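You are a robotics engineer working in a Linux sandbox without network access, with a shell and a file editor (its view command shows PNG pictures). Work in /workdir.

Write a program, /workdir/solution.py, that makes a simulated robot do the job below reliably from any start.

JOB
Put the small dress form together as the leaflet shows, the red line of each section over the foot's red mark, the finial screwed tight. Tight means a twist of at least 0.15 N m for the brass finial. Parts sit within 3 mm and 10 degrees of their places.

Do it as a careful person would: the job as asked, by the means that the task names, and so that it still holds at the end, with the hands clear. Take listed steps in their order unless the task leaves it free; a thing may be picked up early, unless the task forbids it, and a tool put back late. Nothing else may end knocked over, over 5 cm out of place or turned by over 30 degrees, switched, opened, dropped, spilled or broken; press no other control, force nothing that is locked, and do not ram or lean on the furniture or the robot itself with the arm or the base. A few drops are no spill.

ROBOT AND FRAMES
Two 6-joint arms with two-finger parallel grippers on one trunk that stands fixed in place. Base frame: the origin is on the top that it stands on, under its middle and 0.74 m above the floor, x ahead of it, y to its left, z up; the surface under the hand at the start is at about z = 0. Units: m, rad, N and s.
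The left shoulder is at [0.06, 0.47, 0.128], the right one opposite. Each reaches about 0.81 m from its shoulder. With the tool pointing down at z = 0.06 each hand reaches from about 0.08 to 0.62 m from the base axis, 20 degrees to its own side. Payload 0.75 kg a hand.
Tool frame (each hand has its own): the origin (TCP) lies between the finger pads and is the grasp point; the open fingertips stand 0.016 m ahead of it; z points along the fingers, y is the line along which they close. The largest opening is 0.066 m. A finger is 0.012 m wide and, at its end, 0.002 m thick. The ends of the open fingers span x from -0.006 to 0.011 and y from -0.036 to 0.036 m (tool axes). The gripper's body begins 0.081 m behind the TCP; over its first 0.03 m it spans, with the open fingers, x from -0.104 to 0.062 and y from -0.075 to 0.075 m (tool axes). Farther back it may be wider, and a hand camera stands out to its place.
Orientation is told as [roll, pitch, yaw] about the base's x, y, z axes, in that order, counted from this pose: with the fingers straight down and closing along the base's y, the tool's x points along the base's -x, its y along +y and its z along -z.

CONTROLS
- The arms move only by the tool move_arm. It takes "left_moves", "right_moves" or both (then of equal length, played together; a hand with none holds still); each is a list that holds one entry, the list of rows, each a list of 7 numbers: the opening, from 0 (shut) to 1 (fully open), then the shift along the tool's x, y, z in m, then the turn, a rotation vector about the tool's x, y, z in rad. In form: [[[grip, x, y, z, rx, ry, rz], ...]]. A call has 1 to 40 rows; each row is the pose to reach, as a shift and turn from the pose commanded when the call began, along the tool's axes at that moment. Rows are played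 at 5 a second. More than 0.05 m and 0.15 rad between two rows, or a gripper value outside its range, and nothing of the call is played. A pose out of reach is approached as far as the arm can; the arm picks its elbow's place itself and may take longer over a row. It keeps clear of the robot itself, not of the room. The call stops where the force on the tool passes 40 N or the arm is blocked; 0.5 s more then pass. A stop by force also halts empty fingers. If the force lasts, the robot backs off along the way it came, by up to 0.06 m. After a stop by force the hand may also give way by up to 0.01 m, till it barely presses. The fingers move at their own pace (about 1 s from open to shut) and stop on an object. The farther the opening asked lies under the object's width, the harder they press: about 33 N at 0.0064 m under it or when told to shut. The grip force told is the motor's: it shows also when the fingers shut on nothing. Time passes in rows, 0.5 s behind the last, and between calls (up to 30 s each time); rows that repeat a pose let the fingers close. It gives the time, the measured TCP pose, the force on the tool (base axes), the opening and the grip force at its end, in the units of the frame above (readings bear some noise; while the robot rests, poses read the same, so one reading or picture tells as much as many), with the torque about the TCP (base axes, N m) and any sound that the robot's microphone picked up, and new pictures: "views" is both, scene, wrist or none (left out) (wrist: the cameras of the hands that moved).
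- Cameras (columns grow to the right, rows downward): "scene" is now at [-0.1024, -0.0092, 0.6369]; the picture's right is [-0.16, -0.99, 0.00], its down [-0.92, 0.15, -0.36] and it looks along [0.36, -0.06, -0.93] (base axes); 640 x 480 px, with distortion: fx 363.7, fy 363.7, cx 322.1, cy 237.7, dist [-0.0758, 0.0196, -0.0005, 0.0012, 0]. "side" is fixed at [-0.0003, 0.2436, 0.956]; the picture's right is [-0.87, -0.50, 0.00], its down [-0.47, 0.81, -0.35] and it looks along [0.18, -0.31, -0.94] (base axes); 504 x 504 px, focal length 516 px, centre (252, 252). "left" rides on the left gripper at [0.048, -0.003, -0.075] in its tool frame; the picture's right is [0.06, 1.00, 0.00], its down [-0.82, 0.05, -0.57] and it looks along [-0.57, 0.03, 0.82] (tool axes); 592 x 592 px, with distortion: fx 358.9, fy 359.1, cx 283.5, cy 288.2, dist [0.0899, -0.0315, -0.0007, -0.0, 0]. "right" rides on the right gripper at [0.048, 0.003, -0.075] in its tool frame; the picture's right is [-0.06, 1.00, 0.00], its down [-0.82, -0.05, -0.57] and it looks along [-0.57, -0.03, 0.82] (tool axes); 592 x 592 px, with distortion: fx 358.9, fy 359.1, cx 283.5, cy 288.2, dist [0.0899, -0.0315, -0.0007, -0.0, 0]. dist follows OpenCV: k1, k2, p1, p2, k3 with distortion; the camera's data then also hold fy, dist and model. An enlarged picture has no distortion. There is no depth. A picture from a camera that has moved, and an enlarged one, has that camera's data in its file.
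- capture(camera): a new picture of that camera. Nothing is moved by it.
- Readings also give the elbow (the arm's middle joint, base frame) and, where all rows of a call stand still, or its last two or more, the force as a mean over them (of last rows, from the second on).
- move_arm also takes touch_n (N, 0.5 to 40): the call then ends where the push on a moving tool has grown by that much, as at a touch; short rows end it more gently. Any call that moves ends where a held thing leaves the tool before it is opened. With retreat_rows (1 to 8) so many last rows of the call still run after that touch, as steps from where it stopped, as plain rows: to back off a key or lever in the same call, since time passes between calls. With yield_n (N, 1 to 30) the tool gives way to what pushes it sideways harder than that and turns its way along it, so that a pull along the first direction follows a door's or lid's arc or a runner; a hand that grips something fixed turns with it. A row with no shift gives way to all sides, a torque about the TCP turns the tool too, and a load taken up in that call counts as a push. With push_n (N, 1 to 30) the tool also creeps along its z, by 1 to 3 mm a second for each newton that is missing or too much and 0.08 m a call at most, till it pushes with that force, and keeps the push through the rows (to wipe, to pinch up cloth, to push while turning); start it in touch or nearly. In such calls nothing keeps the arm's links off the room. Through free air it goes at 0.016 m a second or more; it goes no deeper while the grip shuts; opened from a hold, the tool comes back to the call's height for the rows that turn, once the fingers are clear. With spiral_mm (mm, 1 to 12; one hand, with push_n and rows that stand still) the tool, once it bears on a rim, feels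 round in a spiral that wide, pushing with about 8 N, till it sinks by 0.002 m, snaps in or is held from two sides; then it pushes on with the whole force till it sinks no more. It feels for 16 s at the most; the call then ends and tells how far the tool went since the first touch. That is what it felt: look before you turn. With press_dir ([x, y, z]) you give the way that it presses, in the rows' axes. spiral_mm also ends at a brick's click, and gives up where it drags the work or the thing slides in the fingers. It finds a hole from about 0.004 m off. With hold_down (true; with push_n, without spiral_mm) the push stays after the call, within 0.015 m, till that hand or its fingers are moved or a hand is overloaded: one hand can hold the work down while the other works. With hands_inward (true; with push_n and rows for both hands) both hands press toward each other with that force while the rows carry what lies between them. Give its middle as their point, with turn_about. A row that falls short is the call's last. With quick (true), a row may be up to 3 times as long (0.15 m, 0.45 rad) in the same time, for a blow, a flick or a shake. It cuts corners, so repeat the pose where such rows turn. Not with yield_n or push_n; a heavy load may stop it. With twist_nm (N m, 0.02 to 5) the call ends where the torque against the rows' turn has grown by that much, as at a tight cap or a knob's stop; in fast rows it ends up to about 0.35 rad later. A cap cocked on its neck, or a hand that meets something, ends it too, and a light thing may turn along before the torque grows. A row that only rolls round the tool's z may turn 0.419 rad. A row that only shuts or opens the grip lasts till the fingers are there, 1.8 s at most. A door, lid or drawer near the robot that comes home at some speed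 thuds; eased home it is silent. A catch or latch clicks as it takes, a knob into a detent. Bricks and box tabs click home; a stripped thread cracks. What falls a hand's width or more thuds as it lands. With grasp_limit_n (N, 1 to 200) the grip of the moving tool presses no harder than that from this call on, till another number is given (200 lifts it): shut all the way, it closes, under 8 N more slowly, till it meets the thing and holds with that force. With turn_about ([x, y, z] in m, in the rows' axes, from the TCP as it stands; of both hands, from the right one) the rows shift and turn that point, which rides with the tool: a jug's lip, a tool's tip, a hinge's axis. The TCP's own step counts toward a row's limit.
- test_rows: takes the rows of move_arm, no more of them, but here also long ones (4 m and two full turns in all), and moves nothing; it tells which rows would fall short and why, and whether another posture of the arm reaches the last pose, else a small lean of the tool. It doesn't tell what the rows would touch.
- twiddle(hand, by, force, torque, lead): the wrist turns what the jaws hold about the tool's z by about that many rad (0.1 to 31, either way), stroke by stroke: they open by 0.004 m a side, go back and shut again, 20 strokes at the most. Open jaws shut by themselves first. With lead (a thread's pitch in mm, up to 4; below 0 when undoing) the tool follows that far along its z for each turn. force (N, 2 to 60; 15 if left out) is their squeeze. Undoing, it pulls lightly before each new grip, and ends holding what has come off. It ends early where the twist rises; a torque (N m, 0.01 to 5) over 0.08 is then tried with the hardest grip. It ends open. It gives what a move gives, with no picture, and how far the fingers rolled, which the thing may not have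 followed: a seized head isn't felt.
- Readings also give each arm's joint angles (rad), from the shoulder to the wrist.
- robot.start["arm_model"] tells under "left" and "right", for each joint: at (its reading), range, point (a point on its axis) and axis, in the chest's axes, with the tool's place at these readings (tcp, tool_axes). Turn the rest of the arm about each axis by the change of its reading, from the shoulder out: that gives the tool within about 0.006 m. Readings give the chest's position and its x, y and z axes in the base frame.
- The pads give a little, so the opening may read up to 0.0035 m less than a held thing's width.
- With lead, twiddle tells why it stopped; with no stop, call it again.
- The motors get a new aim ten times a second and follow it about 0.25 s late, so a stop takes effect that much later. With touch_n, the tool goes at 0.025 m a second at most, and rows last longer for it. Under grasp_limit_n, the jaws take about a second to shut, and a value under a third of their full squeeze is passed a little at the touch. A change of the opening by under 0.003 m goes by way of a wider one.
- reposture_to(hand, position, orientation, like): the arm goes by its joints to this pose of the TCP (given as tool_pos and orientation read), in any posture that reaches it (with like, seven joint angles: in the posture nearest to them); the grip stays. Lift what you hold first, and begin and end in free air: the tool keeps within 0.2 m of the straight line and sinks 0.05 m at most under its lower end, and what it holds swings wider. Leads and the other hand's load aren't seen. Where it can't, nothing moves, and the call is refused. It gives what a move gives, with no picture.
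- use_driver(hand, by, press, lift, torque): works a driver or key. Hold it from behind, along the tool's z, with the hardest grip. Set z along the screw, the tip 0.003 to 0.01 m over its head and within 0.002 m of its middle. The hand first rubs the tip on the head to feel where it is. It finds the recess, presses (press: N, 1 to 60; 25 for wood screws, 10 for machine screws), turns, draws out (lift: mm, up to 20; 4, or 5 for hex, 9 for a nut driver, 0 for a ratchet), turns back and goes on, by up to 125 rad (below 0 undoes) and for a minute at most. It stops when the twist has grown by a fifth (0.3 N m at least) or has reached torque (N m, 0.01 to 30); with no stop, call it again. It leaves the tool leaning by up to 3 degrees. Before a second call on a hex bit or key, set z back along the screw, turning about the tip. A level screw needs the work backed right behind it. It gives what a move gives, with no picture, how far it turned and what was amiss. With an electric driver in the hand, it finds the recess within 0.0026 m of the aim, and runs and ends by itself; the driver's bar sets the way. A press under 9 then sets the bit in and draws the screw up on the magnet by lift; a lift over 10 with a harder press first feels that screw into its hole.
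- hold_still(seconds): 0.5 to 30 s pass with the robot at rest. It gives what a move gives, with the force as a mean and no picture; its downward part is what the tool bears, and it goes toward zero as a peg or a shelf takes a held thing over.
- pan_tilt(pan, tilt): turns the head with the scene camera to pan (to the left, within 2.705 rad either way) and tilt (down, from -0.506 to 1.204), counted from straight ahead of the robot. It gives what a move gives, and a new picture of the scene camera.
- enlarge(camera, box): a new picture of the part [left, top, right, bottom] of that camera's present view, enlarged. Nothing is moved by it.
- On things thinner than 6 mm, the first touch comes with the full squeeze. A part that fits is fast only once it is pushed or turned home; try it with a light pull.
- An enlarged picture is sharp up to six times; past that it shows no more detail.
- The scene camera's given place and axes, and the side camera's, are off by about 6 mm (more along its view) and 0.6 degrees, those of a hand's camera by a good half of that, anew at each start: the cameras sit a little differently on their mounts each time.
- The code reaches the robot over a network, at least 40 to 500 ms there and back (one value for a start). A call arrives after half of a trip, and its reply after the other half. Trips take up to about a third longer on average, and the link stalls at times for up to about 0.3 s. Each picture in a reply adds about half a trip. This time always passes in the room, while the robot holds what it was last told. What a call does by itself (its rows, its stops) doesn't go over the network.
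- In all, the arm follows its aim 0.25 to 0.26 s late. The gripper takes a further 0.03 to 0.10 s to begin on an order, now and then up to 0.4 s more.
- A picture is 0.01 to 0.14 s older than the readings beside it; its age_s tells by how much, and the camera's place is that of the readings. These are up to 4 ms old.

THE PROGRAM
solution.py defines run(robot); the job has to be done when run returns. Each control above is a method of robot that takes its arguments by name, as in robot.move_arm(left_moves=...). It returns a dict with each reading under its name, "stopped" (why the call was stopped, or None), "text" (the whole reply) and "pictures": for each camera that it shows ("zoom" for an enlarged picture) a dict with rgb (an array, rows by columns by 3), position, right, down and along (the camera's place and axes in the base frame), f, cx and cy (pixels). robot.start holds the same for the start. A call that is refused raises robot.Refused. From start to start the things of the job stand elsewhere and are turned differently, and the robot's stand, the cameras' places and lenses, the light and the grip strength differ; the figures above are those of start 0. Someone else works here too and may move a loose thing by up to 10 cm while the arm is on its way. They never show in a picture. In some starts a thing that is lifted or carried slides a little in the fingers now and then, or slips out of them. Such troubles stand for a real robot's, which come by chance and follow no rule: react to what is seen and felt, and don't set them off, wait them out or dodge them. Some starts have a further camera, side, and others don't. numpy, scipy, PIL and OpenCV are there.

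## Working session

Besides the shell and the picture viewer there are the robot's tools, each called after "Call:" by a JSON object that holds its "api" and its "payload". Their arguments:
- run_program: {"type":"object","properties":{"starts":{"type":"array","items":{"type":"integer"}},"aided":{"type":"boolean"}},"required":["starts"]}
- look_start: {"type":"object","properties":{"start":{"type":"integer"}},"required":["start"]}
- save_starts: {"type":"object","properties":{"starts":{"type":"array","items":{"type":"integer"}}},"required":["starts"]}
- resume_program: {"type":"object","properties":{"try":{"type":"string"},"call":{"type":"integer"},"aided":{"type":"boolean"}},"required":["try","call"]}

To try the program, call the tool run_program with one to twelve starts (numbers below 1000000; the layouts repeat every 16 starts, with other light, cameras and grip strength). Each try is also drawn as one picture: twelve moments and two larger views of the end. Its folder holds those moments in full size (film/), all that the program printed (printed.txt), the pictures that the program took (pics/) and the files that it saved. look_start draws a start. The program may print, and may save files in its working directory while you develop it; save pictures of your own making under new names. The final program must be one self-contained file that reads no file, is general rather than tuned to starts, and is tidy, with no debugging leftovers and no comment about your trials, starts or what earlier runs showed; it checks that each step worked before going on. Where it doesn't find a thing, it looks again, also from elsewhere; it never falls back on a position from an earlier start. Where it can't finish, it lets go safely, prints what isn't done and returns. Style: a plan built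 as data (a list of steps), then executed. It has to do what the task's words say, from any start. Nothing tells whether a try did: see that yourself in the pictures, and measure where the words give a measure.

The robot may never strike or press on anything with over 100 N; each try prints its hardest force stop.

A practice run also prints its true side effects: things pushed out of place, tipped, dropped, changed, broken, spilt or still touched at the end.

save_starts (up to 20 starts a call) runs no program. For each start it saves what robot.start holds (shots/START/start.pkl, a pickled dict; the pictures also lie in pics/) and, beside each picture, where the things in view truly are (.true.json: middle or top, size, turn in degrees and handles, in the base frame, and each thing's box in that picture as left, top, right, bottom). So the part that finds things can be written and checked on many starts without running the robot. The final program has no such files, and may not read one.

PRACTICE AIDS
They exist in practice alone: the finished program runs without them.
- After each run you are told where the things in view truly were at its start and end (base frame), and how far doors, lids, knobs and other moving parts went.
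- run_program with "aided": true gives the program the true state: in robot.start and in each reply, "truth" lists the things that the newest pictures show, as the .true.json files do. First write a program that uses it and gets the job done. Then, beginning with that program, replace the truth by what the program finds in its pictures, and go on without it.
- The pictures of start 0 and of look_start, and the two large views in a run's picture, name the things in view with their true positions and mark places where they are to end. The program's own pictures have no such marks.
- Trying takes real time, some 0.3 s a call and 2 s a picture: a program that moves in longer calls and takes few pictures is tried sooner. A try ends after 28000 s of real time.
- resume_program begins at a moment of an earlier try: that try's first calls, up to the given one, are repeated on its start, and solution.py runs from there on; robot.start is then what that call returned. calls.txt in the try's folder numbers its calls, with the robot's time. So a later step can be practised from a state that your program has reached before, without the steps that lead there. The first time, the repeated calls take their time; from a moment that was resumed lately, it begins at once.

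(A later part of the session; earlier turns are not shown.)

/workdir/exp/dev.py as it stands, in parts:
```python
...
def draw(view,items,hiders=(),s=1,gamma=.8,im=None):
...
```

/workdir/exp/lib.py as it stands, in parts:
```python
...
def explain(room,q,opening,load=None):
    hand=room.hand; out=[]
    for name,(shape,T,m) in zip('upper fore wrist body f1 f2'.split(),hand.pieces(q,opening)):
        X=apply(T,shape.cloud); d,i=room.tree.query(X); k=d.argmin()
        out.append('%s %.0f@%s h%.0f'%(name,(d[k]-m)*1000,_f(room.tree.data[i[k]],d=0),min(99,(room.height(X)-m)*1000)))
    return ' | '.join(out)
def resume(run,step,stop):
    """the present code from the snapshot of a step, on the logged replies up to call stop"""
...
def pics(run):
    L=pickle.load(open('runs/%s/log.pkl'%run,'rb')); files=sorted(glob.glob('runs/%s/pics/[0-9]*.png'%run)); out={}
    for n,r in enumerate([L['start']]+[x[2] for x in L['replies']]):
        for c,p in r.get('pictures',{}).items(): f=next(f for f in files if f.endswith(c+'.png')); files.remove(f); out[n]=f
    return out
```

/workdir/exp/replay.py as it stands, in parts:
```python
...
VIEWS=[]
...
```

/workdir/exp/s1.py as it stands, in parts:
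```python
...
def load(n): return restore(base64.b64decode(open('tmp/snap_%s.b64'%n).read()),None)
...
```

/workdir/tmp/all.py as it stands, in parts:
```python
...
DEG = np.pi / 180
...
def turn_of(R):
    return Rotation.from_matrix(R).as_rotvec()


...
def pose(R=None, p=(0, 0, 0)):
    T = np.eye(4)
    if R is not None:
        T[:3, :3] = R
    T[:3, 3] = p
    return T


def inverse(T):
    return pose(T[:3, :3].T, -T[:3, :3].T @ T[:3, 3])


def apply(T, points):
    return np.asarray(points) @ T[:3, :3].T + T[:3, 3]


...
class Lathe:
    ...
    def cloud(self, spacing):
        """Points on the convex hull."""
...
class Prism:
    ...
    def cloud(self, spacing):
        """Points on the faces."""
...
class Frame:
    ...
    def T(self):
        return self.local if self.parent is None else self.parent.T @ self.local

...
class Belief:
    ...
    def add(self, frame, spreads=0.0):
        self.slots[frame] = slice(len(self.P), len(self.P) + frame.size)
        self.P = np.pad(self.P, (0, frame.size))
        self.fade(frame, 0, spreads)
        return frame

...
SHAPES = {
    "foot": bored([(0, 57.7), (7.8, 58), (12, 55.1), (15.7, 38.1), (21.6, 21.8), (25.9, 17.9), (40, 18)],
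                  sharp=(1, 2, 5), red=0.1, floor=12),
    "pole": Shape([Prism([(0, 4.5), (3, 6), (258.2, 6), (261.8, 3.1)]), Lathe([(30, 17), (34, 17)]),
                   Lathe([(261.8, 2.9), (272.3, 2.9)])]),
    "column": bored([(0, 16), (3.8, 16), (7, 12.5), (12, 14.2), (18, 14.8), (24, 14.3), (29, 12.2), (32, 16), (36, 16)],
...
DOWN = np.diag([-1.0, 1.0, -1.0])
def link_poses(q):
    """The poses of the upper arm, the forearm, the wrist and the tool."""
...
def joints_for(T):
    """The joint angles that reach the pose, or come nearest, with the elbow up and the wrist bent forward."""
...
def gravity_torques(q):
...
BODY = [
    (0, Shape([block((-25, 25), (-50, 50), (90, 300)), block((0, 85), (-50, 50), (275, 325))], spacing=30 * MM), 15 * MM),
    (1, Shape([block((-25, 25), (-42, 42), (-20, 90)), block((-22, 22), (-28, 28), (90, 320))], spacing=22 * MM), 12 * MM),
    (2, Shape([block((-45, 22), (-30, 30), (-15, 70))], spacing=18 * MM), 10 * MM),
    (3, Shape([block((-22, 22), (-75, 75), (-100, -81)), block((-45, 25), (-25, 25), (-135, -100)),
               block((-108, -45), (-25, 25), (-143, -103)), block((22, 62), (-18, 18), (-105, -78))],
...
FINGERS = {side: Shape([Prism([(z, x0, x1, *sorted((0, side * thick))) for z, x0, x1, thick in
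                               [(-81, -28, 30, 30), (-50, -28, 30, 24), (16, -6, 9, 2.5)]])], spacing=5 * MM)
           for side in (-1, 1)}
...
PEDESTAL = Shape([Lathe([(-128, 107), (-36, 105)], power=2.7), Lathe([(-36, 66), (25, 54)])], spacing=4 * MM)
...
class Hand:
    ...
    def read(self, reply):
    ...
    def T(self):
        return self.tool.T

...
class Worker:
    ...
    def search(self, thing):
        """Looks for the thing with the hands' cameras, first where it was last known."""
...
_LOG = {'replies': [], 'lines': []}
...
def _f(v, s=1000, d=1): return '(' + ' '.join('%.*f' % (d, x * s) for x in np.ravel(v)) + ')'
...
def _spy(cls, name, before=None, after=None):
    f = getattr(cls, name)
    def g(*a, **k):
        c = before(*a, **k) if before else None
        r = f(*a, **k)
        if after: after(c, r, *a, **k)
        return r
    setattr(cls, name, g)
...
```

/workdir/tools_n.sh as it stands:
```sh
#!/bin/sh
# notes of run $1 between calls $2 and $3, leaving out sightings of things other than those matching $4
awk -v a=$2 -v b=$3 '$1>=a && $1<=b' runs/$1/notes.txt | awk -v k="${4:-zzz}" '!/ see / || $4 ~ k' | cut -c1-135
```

```bash
cd /workdir; export LC_ALL=C OMP_NUM_THREADS=1; grep "choose" runs/019_start61/notes.txt | tail -12; cat > tmp/t.py <<'E'
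exec(open("exp/lib.py").read())
def after(c,r,h,aims,**k):
    n=len(_LOG['replies'])
    if n>=129:
        qa=[joints_for(inverse(h.base)@A) for A in aims]
        print(n,len(aims),'lead',_f(qa[-2]-h.linkage.read,57.3,2),'last',_f(qa[-1]-h.linkage.read,57.3,2),'read',_f(h.linkage.read,57.3,2))
_spy(Hand,'play',after=after)
b=resume('019_start52',6,145)
print(np.round(b.hands[1].servos.terms/DEG,2)); print(gravity_torques(b.hands[1].q))
E
python tmp/t.py
```

```text
248  choose plate left angle -30 (-5.8 1.6 18.6) (80 220 8)
258  choose plate left angle -30 (-5.8 1.6 18.6) (80 220 8)
268  choose plate left angle -30 (-5.8 1.6 18.6) (80 220 8)
278  choose plate left angle -30 (-5.8 1.6 18.6) (80 220 8)
286  choose plate left angle -30 (-5.8 1.6 18.6) (80 220 8)
296  choose plate left angle -30 (-5.8 1.6 18.6) (80 220 8)
306  choose plate left angle -30 (-5.8 1.6 18.6) (80 220 8)
316  choose plate left angle -30 (-5.8 1.6 18.6) (80 220 8)
326  choose plate left angle -30 (-5.8 1.6 18.6) (80 220 8)
336  choose plate left angle -30 (-5.8 1.6 18.6) (80 220 8)
346  choose plate left angle -30 (-5.8 1.6 18.6) (80 220 8)
356  choose plate left angle -30 (-5.8 1.6 18.6) (80 220 8)
129 3 lead (0.08 -0.72 -0.23 0.03 0.12 -0.15) last (0.08 -0.72 -0.23 0.03 0.12 -0.15) read (1.55 -16.41 97.78 -4.11 99.45 -3.54)
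131 44 lead (0.28 -0.38 -0.27 -0.13 0.38 -0.21) last (0.14 -1.16 -0.66 0.13 0.22 -0.48) read (91.31 42.04 68.52 -61.11 31.22 67.83)
133 7 lead (0.23 -0.40 -0.19 -0.52 0.04 0.20) last (0.06 -1.33 -0.49 -0.36 -0.22 0.12) read (91.50 42.16 68.61 -61.20 31.96 67.78)
134 11 lead (-0.10 -0.37 0.10 -0.67 -0.50 0.53) last (-0.00 -1.22 -0.26 -0.39 -0.36 0.27) read (91.55 47.47 70.38 -73.58 28.73 81.79)
135 7 lead (-0.12 -0.42 -0.02 -0.11 -0.28 -0.34) last (0.02 -1.34 -0.47 0.29 0.04 -0.75) read (91.52 47.82 70.56 -74.29 28.10 82.85)
136 7 lead (-0.07 -2.15 -0.85 -0.19 0.28 0.09) last (0.09 -1.32 -0.45 -0.35 0.06 0.11) read (91.42 47.77 70.47 -73.38 28.18 81.58)
137 3 lead (0.07 -1.30 -0.45 -0.06 0.03 -0.27) last (0.07 -1.30 -0.45 -0.06 0.03 -0.27) read (91.44 47.75 70.47 -73.67 28.21 81.97)
138 10 lead (0.06 -2.97 -1.10 -0.00 0.35 0.06) last (0.10 -2.12 -0.69 -0.10 0.11 0.07) read (91.39 44.68 69.73 -65.42 30.04 72.44)
139 5 lead (0.02 -2.98 -0.78 -0.17 -0.06 -0.09) last (0.06 -2.13 -0.37 -0.27 -0.30 -0.08) read (91.44 44.69 69.41 -65.26 30.46 72.59)
Trying to slide on the hip section: the right hand is held up.
140 7 lead (-0.01 -2.51 -0.23 -0.22 0.04 0.18) last (0.02 -1.66 -0.46 -0.12 0.28 0.20) read (91.47 44.25 69.45 -65.38 29.87 72.28)
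141 9 lead (-0.04 0.48 -0.34 -0.58 0.32 0.40) last (0.08 -0.35 -0.73 -0.43 0.54 0.30) read (91.42 45.74 70.58 -71.28 28.07 79.25)
142 7 lead (0.13 0.37 -0.96 -0.23 0.39 0.03) last (0.08 -0.46 -0.56 -0.07 0.18 -0.08) read (91.41 45.86 70.39 -71.63 28.44 79.62)
143 11 lead (0.17 0.19 -0.78 0.46 0.38 -0.41) last (0.09 -0.63 -0.94 0.62 0.60 -0.51) read (91.40 47.05 70.91 -74.41 27.61 82.41)
144 3 lead (0.09 -0.64 -0.83 0.10 0.55 -0.16) last (0.09 -0.64 -0.83 0.10 0.55 -0.16) read (91.41 47.05 70.79 -73.89 27.66 82.06)
145 11 lead (0.01 -2.30 -0.94 0.17 0.65 -0.28) last (0.06 -1.49 -0.55 -0.04 0.46 -0.09) read (91.39 41.75 68.74 -61.27 30.51 67.72)
[[-0.06  0.    0.14 -0.   -0.  ]
 [ 0.23  0.13  0.8  -0.    0.  ]
 [ 0.38  0.02  0.38 -0.    0.  ]
 [ 0.02  0.5   0.24  0.   -0.  ]
 [-0.01  0.39  0.18 -0.    0.  ]
 [-0.03  0.    0.25  0.   -0.  ]]
[0.    8.78  3.909 0.308 0.213 0.002]
```

```bash
cd /workdir; export LC_ALL=C OMP_NUM_THREADS=1; cat > exp/m1.py <<'E'
import glob,re,numpy as np,sys
rows=[]
for f in sorted(glob.glob('runs/01[89]_*/notes.txt')):
    held={'left':0,'right':0}; last={}; sec=''
    for l in open(f):
        m=re.match(r'\s*(\d+) ([A-Z_]+) ',l)
        if m: sec=m[2]
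        m=re.search(r'grip (\w+) ([\d.]+) -> ([\d.]+)',l)
        if m: held[m[1]]=float(m[2])==0 and float(m[3])
        m=re.match(r'\s*(\d+)\s+move (\w+) \d+ to \((.*?)\) err \((.*?)\)',l)
        if m:
            p=np.array(m[3].split(),float); e=np.array(m[4].split(),float); s=m[2]
            r=np.hypot(p[0]-60,p[1]-(470 if s=='left' else -470)); dz=p[2]-e[2]-last.get(s,p)[2]; last[s]=p
            rows.append((f[5:16],int(m[1]),s,r,dz,e[2],held[s],sec))
for hl in (0,1):
  for a,b in ((0,350),(350,450),(450,520),(520,580),(580,640),(640,800)):
    out=[]
    for sg in (1,-1):
        e=np.array([r[5] for r in rows if a<=r[3]<b and (r[6]>5)==hl and r[4]*sg>8 and '019_start52' not in r[0]])
        out.append('%s n%d %s'%('up' if sg>0 else 'dn',len(e),np.round(np.percentile(e,[0,10,50,90,100]),1) if len(e) else ''))
    print('held' if hl else 'free',a,b,*out)
E
python exp/m1.py; python - <<'E'
import pickle
L=pickle.load(open('runs/019_start52/log.pkl','rb'))
for n in (136,138,141): print(L['replies'][n-1][2]['text'].split('right_tool_pos')[1][:600])
E
```

```text
free 0 350 up n381 [-5.1 -1.1  0.2  1.3  3. ] dn n500 [-3.7 -0.9  0.2  1.2  3. ]
free 350 450 up n105 [-5.1 -2.9 -0.8  0.9  5. ] dn n184 [-4.8 -0.5  0.6  1.7  3.1]
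free 450 520 up n115 [-5.2 -3.2 -0.3  2.2  4.2] dn n54 [-1.4 -0.4  0.9  2.5  6. ]
free 520 580 up n40 [-6.7 -2.6  0.6  3.3  5.9] dn n33 [-2.  -0.2  1.4  4.5  6.1]
free 580 640 up n1 [-12.9 -12.9 -12.9 -12.9 -12.9] dn n11 [1.  1.2 2.4 4.1 4.7]
free 640 800 up n6 [2.4 2.8 3.6 4.8 5.8] dn n24 [-0.9 -0.6  1.6  3.6  5.1]
held 0 350 up n146 [-2.8 -1.5 -0.5  0.6  2.3] dn n39 [-0.7 -0.4  0.1  0.9  2.4]
held 350 450 up n95 [-5.  -3.  -1.3  0.6  2.6] dn n85 [-2.9 -1.1  0.8  2.6  4.5]
held 450 520 up n126 [-5.3 -3.1 -0.2  2.1  5.1] dn n309 [-6.4 -2.4  0.5  2.6 17.6]
held 520 580 up n40 [-7.5 -6.5 -1.6  1.8  4.2] dn n69 [-8.3 -3.3  0.1  3.9 11. ]
held 580 640 up n4 [-7.3 -6.7 -5.1 -4.8 -4.7] dn n0 
held 640 800 up n14 [-8.2 -7.2 -5.1  1.6  3.7] dn n6 [ 8.7  9.2 10.8 13.4 14.1]
: [0.1338, 0.201, 0.0362]
right_orientation: [-0.229, -0.988, 1.302]
right_ft_force: [-0.3, -3.1, 0.0]
right_torque: [0.01, -0.08, -0.06]
right_grip_width: 0.066
right_finger_force: 0.0
right_joint angles: [1.595, 0.834, 0.0, 1.229, -1.278, 0.492, 1.421]
right_elbow: [0.053, -0.2079, 0.2849]
right joints allow a turn about the tool's z of: [1.571, -4.363]
chest position: [-0.0001, -0.0002, 0.128]
chest axes: [[1.0, 0.0, 0.0], [0.0, 1.0, 0.0], [0.0, 0.0, 1.0]]
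head pan, tilt: [0.0, 1.101]
: [0.1347, 0.1989, 0.0658]
right_orientation: [-0.241, -0.972, 1.309]
right_ft_force: [0.6, -0.1, -1.7]
right_torque: [0.02, 0.02, 0.02]
right_grip_width: 0.0542
right_finger_force: 23.6
right_joint angles: [1.595, 0.78, 0.0, 1.216, -1.141, 0.524, 1.264]
right_elbow: [0.0541, -0.217, 0.2992]
right joints allow a turn about the tool's z of: [1.745, -4.189]
chest position: [-0.0001, -0.0002, 0.128]
chest axes: [[1.0, 0.0, 0.0], [0.0, 1.0, 0.0], [0.0, 0.0, 1.0]]
head pan, tilt: [0.0, 1.101]
: [0.1324, 0.2021, 0.0563]
right_orientation: [-0.213, -1.002, 1.295]
right_ft_force: [0.3, -2.5, -0.9]
right_torque: [0.02, 0.03, 0.07]
right_grip_width: 0.0542
right_finger_force: 22.6
right_joint angles: [1.595, 0.799, 0.0, 1.232, -1.244, 0.489, 1.382]
right_elbow: [0.054, -0.214, 0.2951]
right joints allow a turn about the tool's z of: [1.571, -4.363]
chest position: [-0.0001, -0.0002, 0.128]
chest axes: [[1.0, 0.0, 0.0], [0.0, 1.0, 0.0], [0.0, 0.0, 1.0]]
head pan, tilt: [0.0, 1.101]
```

```bash
cd /workdir; export LC_ALL=C OMP_NUM_THREADS=1; cat > exp/m2.py <<'E'
exec(open("exp/lib.py").read())
import re
PT=cKDTree(PEDESTAL.cloud)
def report(q,w,base):
    links=link_poses(q); P=[(s,links[l]) for l,s,m in BODY]+[(s,links[3]@pose(None,(0,k*w/2,0))) for k,s in FINGERS.items()]
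    X=[apply(T,s.cloud) for s,T in P]; out=[]
    for nm,x in zip('fore wrist body f1 f2'.split(),X[1:]):
        d,i=PT.query(x); k=d.argmin(); out.append('%s-ped %.0f'%(nm,d[k]*1000)+('' if d[k]>.03 else '@'+_f(PEDESTAL.cloud[i[k]],d=0)+_f(apply(inverse(links[3]),x[k]),d=0)))
    for nm,j in (('up',0),('fore',1)):
        out.append('body-%s %.0f'%(nm,cKDTree(X[j]).query(X[3])[0].min()*1000))
    return ' '.join(out)
seen=set()
for f in sorted(glob.glob('runs/*/log.pkl')):
    L=pickle.load(open(f,'rb'))
    for n,(nm,k,r) in enumerate(L['replies'],1):
        t=r.get('text','')
        for m in re.finditer(r'(left|right) hand out of reach[^\n]*',t):
            side=m[1]; key=(f,tuple(np.round(np.array(r[side+'_tool_pos'])/.02)))
            if key in seen: continue
            seen.add(key)
            base=pose(None,[0.06,.47 if side=='left' else -.47,.128]); T=pose(Rotation.from_euler('xyz',r[side+'_orientation']).as_matrix()@DOWN,r[side+'_tool_pos'])
            q=joints_for(inverse(base)@T); print(f[5:-8],n,side,_f(T[:3,3],d=0),_f(q,1,2),m[0].split('(')[-1][:90]); print('     ',report(q,r[side+'_grip_width'],base))
E
python exp/m2.py
```

```text
Traceback (most recent call last):
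  File "/workdir/exp/m2.py", line 15, in <module>
    for n,(nm,k,r) in enumerate(L['replies'],1):
                                ~^^^^^^^^^^^
TypeError: list indices must be integers or slices, not str
```

```bash
cd /workdir; export LC_ALL=C OMP_NUM_THREADS=1; sed -i "s/    L=pickle.load(open(f,'rb'))/    L=pickle.load(open(f,'rb'))\n    if not isinstance(L,dict): continue/" exp/m2.py; python exp/m2.py; grep -l "would meet" exp/*.py runs/*/printed.txt | head; grep -n "test_rows" -l exp/*.py
```

```text
011_start20 151 left (67 303 46) (-1.78 -0.34 2.60 0.24 1.03 0.87) row 6: the arm would meet the robot's body; short by 0.007 m and 0.0 rad)
      fore-ped 131 wrist-ped 92 body-ped 32 f1-ped 7@(3 -105 -38)(27 -54 -41) f2-ped 89 body-up 129 body-fore 31
019_start50 239 left (187 364 33) (-0.45 -0.24 2.58 -0.23 1.02 2.53) row 6: the arm would meet the robot's body; short by 0.006 m and 0.0 rad)
      fore-ped 133 wrist-ped 85 body-ped 26@(98 -33 -36)(-22 -75 -81) f1-ped 5@(96 -60 -38)(-28 -49 -50) f2-ped 65 body-up 98 body-fore 31
019_start61 252 left (61 342 27) (-1.67 -0.04 2.51 0.07 1.24 0.09) row 8: the arm would meet the robot's body; short by 0.006 m and 0.0 rad)
      fore-ped 144 wrist-ped 91 body-ped 35 f1-ped 1@(-21 -106 -109)(9 -25 16) f2-ped 13@(27 -106 -109)(9 25 16) body-up 129 body-fore 36
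019_start61 262 left (61 341 30) (-1.67 -0.05 2.51 0.07 1.25 0.09) row 7: the arm would meet the robot's body; short by 0.007 m and 0.0 rad)
      fore-ped 146 wrist-ped 93 body-ped 38 f1-ped 2@(-21 -106 -105)(9 -25 16) f2-ped 13@(27 -106 -105)(9 25 16) body-up 129 body-fore 36
exp/s3.py
runs/014_start1/printed.txt
exp/x_keep.py
```

```bash
cd /workdir; export LC_ALL=C OMP_NUM_THREADS=1; cat exp/x_keep.py | head -50; cat > tmp/t.py <<'E'
exec(open("exp/lib.py").read())
b=resume('019_start61',10,252)
v=VIEWS[-1]; h=b.hands[0]
im=draw(v,[(PEDESTAL,h.base),(SHAPES['plate'],b.things['plate'].T)])
p=pics('019_start61'); z=cv2.imread(p[247]); z=cv2.resize(z,None,fx=592/z.shape[0],fy=592/z.shape[0])
cv2.imwrite('tmp/a.png',np.hstack([im,z]))
print(_f(h.linkage.errors,57.3),_f(h.shoulder.T[:3,3]),_f(turn_of(h.shoulder.T[:3,:3]),57.3))
E
python tmp/t.py
```

```text
def _run(robot):
    b = Builder(robot); b.clear_view(); hand = b.hands[0]; rng = np.random.default_rng(1); out = []
    while len(out) < 420:
        ped = len(out) < 280
        R = pointing(rng.uniform(-np.pi, np.pi), rng.uniform(-60, 100) * DEG)
        if ped: c, bear, rs, z = hand.base[:3, 3] * [1, 1, 0], rng.uniform(-130, -20) * DEG, np.linspace(0.32, 0.09, 39), rng.uniform(0.015, 0.1)
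        else: c, bear, rs, z = np.zeros(3), rng.uniform(-10, 110) * DEG, np.linspace(0.22, 0.03, 39), rng.choice([0.03, 0.06, 0.15, 0.3])
        Ts = [pose(R, c + level(bear) * r + UP * z) for r in rs]
        qs = [joints_for(inverse(hand.base) @ T) for T in Ts]
        n = next((i for i, q in enumerate(qs) if not within_range(q)), 39)
        if n < 16: continue
        Ts = Ts[:n]
        rows = [[1.0, *T[:3, 3].tolist(), *turn_of(T[:3, :3]).tolist()] for T in inverse(hand.aim) @ np.array(Ts)]
        try: r = robot.test_rows(left_moves=[rows]); out.append((ped, Ts, {k: v for k, v in r.items() if k != 'pictures'}))
        except robot.Refused as e: out.append((ped, Ts, {'text': 'REF ' + str(e)}))
    pickle.dump(out, open('keep.pkl', 'wb'))
    for o in out[:3]: print(o[2])
Trying to slide on the neck plate: the left hand was unable to reach a pose.
(0.5 0.3 -0.1 -2.4 -2.2 -2.9 0.0 -0.0 -0.0 -0.2 -0.0 0.0) (58.0 472.6 129.4) (0.1 -0.1 0.0)
```

View /workdir/tmp/a.png

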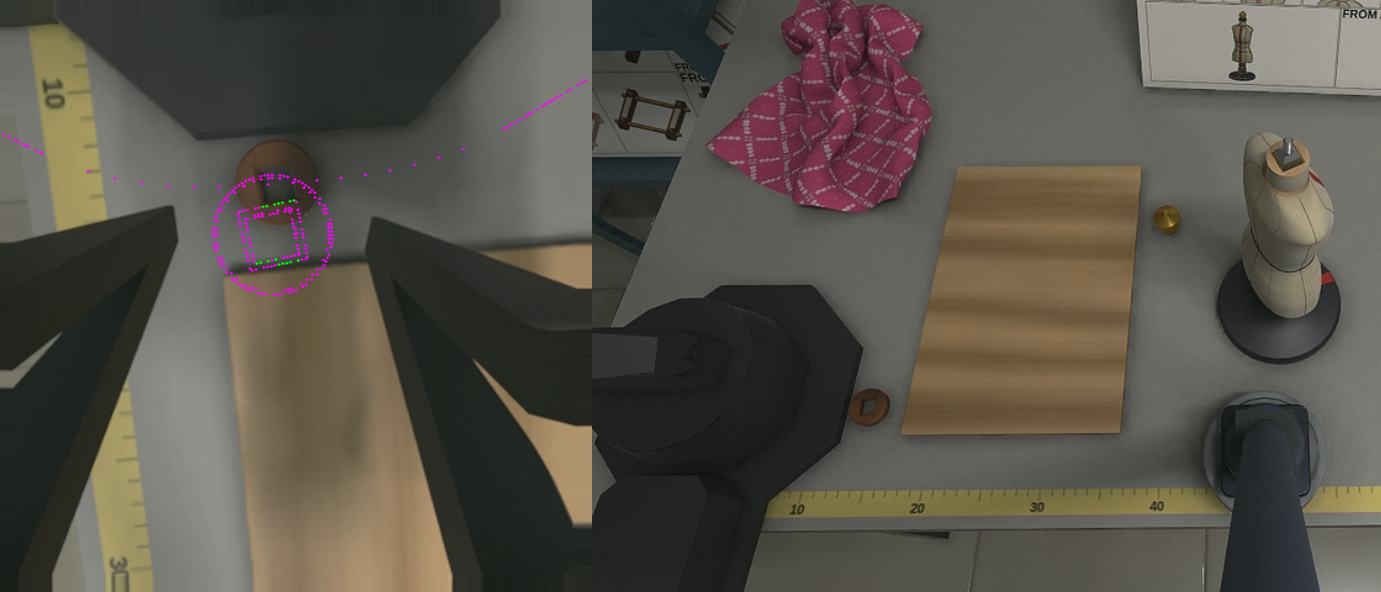

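```bash
cd /workdir; n=$(grep "TROUBLE" runs/019_start60/notes.txt | head -1 | awk '{print $1}'); ./tools_n.sh 019_start60 $((n-14)) $((n+30)) bust | grep -v "cand\|front" | head -70; python - <<E
import pickle
L=pickle.load(open('runs/019_start60/log.pkl','rb'))
print(L['replies'][$n-1][2]['text'][:200], [ (k,v) for k,v in L['replies'][$n-1][2].items() if 'tool_pos' in k or 'sound' in k or 'width' in k], len(L['replies'][$n-1][1]['right_moves'][0]))
last=None
for i,(a,b,r) in enumerate(L['replies']):
    for e in r.get('truth') or []:
        if e['name']=='bust section' and i>$n-20 and e!=last: print(i+1,e); last=e
E
```

```text
207    see scene bust True 0.84 n116 d0.6 (0.1 0.5 -0.0)(-0.0 -0.0 0.0)
207  choose bust right angle 45 (-1.4 -4.2 27.4) direct
207 PICK  bust  791s
207 APPROACH  bust 791s
208   grip right 66.0 -> 66.0
210   move right 3 to (119 167 77) err (-0.9 -0.2 2.4)(0.1 0.2 -0.2) F (-0 -3 -1)
211    see hand bust True 0.81 n202 d0.7 (-0.7 -1.5 0.3)(0.0 0.1 0.1)
212   move right 1 to (121 166 73) err (1.6 -0.3 -1.8)(0.2 -0.1 -0.2) F (-1 4 1)
213   move right 1 to (119 167 75) err (0.1 0.7 0.7)(0.2 0.2 -0.2) F (-0 1 -0)
214   move right 1 to (138 201 36) err (-0.1 0.8 0.9)(0.1 0.1 0.2) F (-1 2 -1)
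215   move right 1 to (138 200 35) err (-0.5 -0.3 -0.5)(-0.0 0.0 -0.0) F (-1 1 0)
216   grip right 0.0 -> 53.0
218   move right 1 to (138 198 69) err (0.0 -1.8 -6.7)(-0.6 0.0 -0.4) F (-1 5 -2)
219    see hand bust True 0.82 n151 d1.9 (-0.3 -1.4 0.8)(1.3 -0.2 -1.4)
219 SLIDE_ON right bust 822s
219 BRING_OVER right bust  822s
220 move_arm STOPPED stopped in row 9 (right hand): the held thing left the tool; the commanded pose is now the measured one
220 TROUBLE the right hand was stopped in row 9 (right hand): the held thing left the tool; the commanded pose is now the measured one
220 RECOVER 826s
220 LET_GO right 826s
221   grip right 66.0 -> 66.0
222   move right 1 to (163 115 214) err (-1.3 4.7 -12.9)(-0.9 0.4 0.3) F (-0 -1 -2)
223   move right 2 to (330 -467 273) err (-0.0 2.9 -4.5)(-0.6 -0.1 0.2) F (0 0 -0)
224 FIT bust 841s
224 CHECK_TABLE 841s
232   find bust True (90 231 36) tilt 100
233   move left 1 to (32 279 140) err (2.1 -2.0 -1.7)(-0.0 -0.2 0.4) F (-0 0 -1)
234    cast (4.97 -0.03 0.06)
234    see hand bust True 0.89 n206 d1.9 (0.1 0.3 -0.9)(-0.1 -0.3 -0.1)
235   move left 1 to (331 469 278) err (0.7 -0.7 0.4)(-0.1 -0.2 0.3) F (-0 0 0)
235 FETCH bust 868s
235 BRING_WITHIN_REACH bust 868s
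235   awkward bust 0.12
235  choose NONE
235 MAKE_ROOM bust 869s
235 PUSH bust  869s
235 CHOOSE_PUSH bust  869s
235   push left (132.1 189.1 27.2) (-0.5 0.5 -0.7) (-10.6 10.6 0.0)
236   grip left 0.0 -> 0.0
237   move left 1 to (162 160 67) err (2.3 -1.8 0.9)(-0.1 -0.2 0.1) F (0 -0 -1)
238    see hand bust True 0.86 n191 d1.0 (1.4 -0.5 0.0)(0.1 0.4 -0.0)
239   move left 1 to (133 189 26) err (0.3 -0.4 -1.4)(0.1 -0.0 -0.0) F (-1 -1 -0)
240   move left 1 to (133 189 27) err (0.4 -0.5 -0.0)(-0.1 -0.1 -0.0) F (1 -0 0)
241   move left 1 to (116 205 27) err (0.1 -0.6 -0.3)(0.1 0.1 -0.0) F (1 -2 -2)
242   move left 1 to (115 206 27) err (-0.2 0.2 -0.1)(0.1 0.1 -0.0) F (0 0 -1)
243   move left 1 to (141 181 55) err (1.7 -1.0 0.3)(-0.1 -0.3 0.2) F (0 -0 -0)
244    see hand bust True 0.90 n170 d5.0 (1.2 1.5 -0.0)(0.0 0.1 -2.6)
245   move left 1 to (329 468 278) err (-0.8 -1.6 0.2)(-0.1 -0.3 -0.1) F (-0 -1 1)
246   grip left 66.0 -> 66.0
247    see scene bust True 0.94 n396 d0.8 (-0.8 0.0 0.2)(0.0 -0.1 0.1)
247    see scene bust True 0.94 n395 d0.5 (-0.1 -0.1 0.2)(0.0 -0.0 0.0)
247 CHECK_TABLE 902s
249    see scene bust True 0.86 n131 d0.4 (-0.0 -0.1 -0.0)(-0.0 0.0 -0.0)
249  choose NONE
249 MAKE_ROOM bust 905s
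249 PUSH bust  905s
249 CHOOSE_PUSH bust  905s
249   push left (141.7 226.8 27.4) (-0.7 0.2 -0.7) (-14.5 3.9 0.0)
250   grip left 0.0 -> 0.0
clock: 552.8
left_tool_pos: [0.3268, 0.4698, 0.2804]
left_orientation: [0.017, -0.009, 0.005]
left_ft_force: [0.1, 0.4, 0.3]
left_torque: [0.03, 0.0, 0.01]
left_grip_width: 0.066
left_finger_force: 0. [('left_tool_pos', [0.3268, 0.4698, 0.2804]), ('left_grip_width', 0.066), ('right_tool_pos', [0.1813, 0.142, 0.1876]), ('right_grip_width', 0.0)] 24
202 {'name': 'bust section', 'centre': [0.138, 0.2, 0.044], 'size': [0.091, 0.054, 0.071], 'yaw': 61.0, 'tilt': 0, 'foot_top_z': [0.008, 0.079]}
216 {'name': 'bust section', 'centre': [0.138, 0.201, 0.044], 'size': [0.091, 0.054, 0.071], 'yaw': 61.0, 'tilt': 0, 'foot_top_z': [0.008, 0.08]}
217 {'name': 'bust section', 'centre': [0.137, 0.199, 0.076], 'size': [0.091, 0.054, 0.071], 'yaw': 61.0, 'tilt': 1, 'foot_top_z': [0.039, 0.112]}
218 {'name': 'bust section', 'centre': [0.137, 0.199, 0.077], 'size': [0.091, 0.054, 0.071], 'yaw': 60.0, 'tilt': 1, 'foot_top_z': [0.041, 0.113]}
220 {'name': 'bust section', 'centre': [0.089, 0.229, 0.035], 'size': [0.091, 0.054, 0.071], 'yaw': 50.0, 'tilt': 100, 'foot_top_z': [0.002, 0.068]}
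241 {'name': 'bust section', 'centre': [0.079, 0.241, 0.035], 'size': [0.091, 0.054, 0.071], 'yaw': 47.0, 'tilt': 100, 'foot_top_z': [0.002, 0.067]}
242 {'name': 'bust section', 'centre': [0.078, 0.242, 0.035], 'size': [0.091, 0.054, 0.071], 'yaw': 47.0, 'tilt': 100, 'foot_top_z': [0.002, 0.068]}
254 {'name': 'bust section', 'centre': [0.065, 0.242, 0.035], 'size': [0.091, 0.054, 0.071], 'yaw': 52.0, 'tilt': 100, 'foot_top_z': [0.002, 0.068]}
255 {'name': 'bust section', 'centre': [0.065, 0.242, 0.035], 'size': [0.091, 0.054, 0.071], 'yaw': 53.0, 'tilt': 100, 'foot_top_z': [0.001, 0.068]}
256 {'name': 'bust section', 'centre': [0.065, 0.242, 0.035], 'size': [0.091, 0.054, 0.071], 'yaw': 53.0, 'tilt': 100, 'foot_top_z': [0.002, 0.068]}
267 {'name': 'bust section', 'centre': [0.05, 0.241, 0.035], 'size': [0.091, 0.054, 0.071], 'yaw': 54.0, 'tilt': 100, 'foot_top_z': [0.002, 0.068]}
268 {'name': 'bust section', 'centre': [0.049, 0.241, 0.035], 'size': [0.091, 0.054, 0.071], 'yaw': 55.0, 'tilt': 100, 'foot_top_z': [0.002, 0.068]}
280 {'name': 'bust section', 'centre': [0.035, 0.239, 0.035], 'size': [0.091, 0.054, 0.071], 'yaw': 57.0, 'tilt': 100, 'foot_top_z': [0.001, 0.069]}
281 {'name': 'bust section', 'centre': [0.035, 0.239, 0.035], 'size': [0.091, 0.054, 0.071], 'yaw': 57.0, 'tilt': 100, 'foot_top_z': [0.002, 0.068]}
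293 {'name': 'bust section', 'centre': [0.023, 0.237, 0.035], 'size': [0.091, 0.054, 0.071], 'yaw': 60.0, 'tilt': 100, 'foot_top_z': [0.002, 0.068]}
294 {'name': 'bust section', 'centre': [0.021, 0.236, 0.035], 'size': [0.091, 0.054, 0.071], 'yaw': 60.0, 'tilt': 100, 'foot_top_z': [0.002, 0.068]}
308 {'name': 'bust section', 'centre': [0.008, 0.244, 0.035], 'size': [0.091, 0.054, 0.071], 'yaw': 60.0, 'tilt': 102, 'foot_top_z': [0.0, 0.069]}
310 {'name': 'bust section', 'centre': [0.014, 0.241, 0.035], 'size': [0.091, 0.054, 0.071], 'yaw': 60.0, 'tilt': 89, 'foot_top_z': [0.007, 0.063]}
330 {'name': 'bust section', 'centre': [-0.007, 0.25, 0.033], 'size': [0.091, 0.054, 0.071], 'yaw': 61.0, 'tilt': 102, 'foot_top_z': [-0.006, 0.073]}
331 {'name': 'bust section', 'centre': [-0.012, 0.251, 0.031], 'size': [0.091, 0.054, 0.071], 'yaw': 63.0, 'tilt': 111, 'foot_top_z': [-0.015, 0.077]}
```

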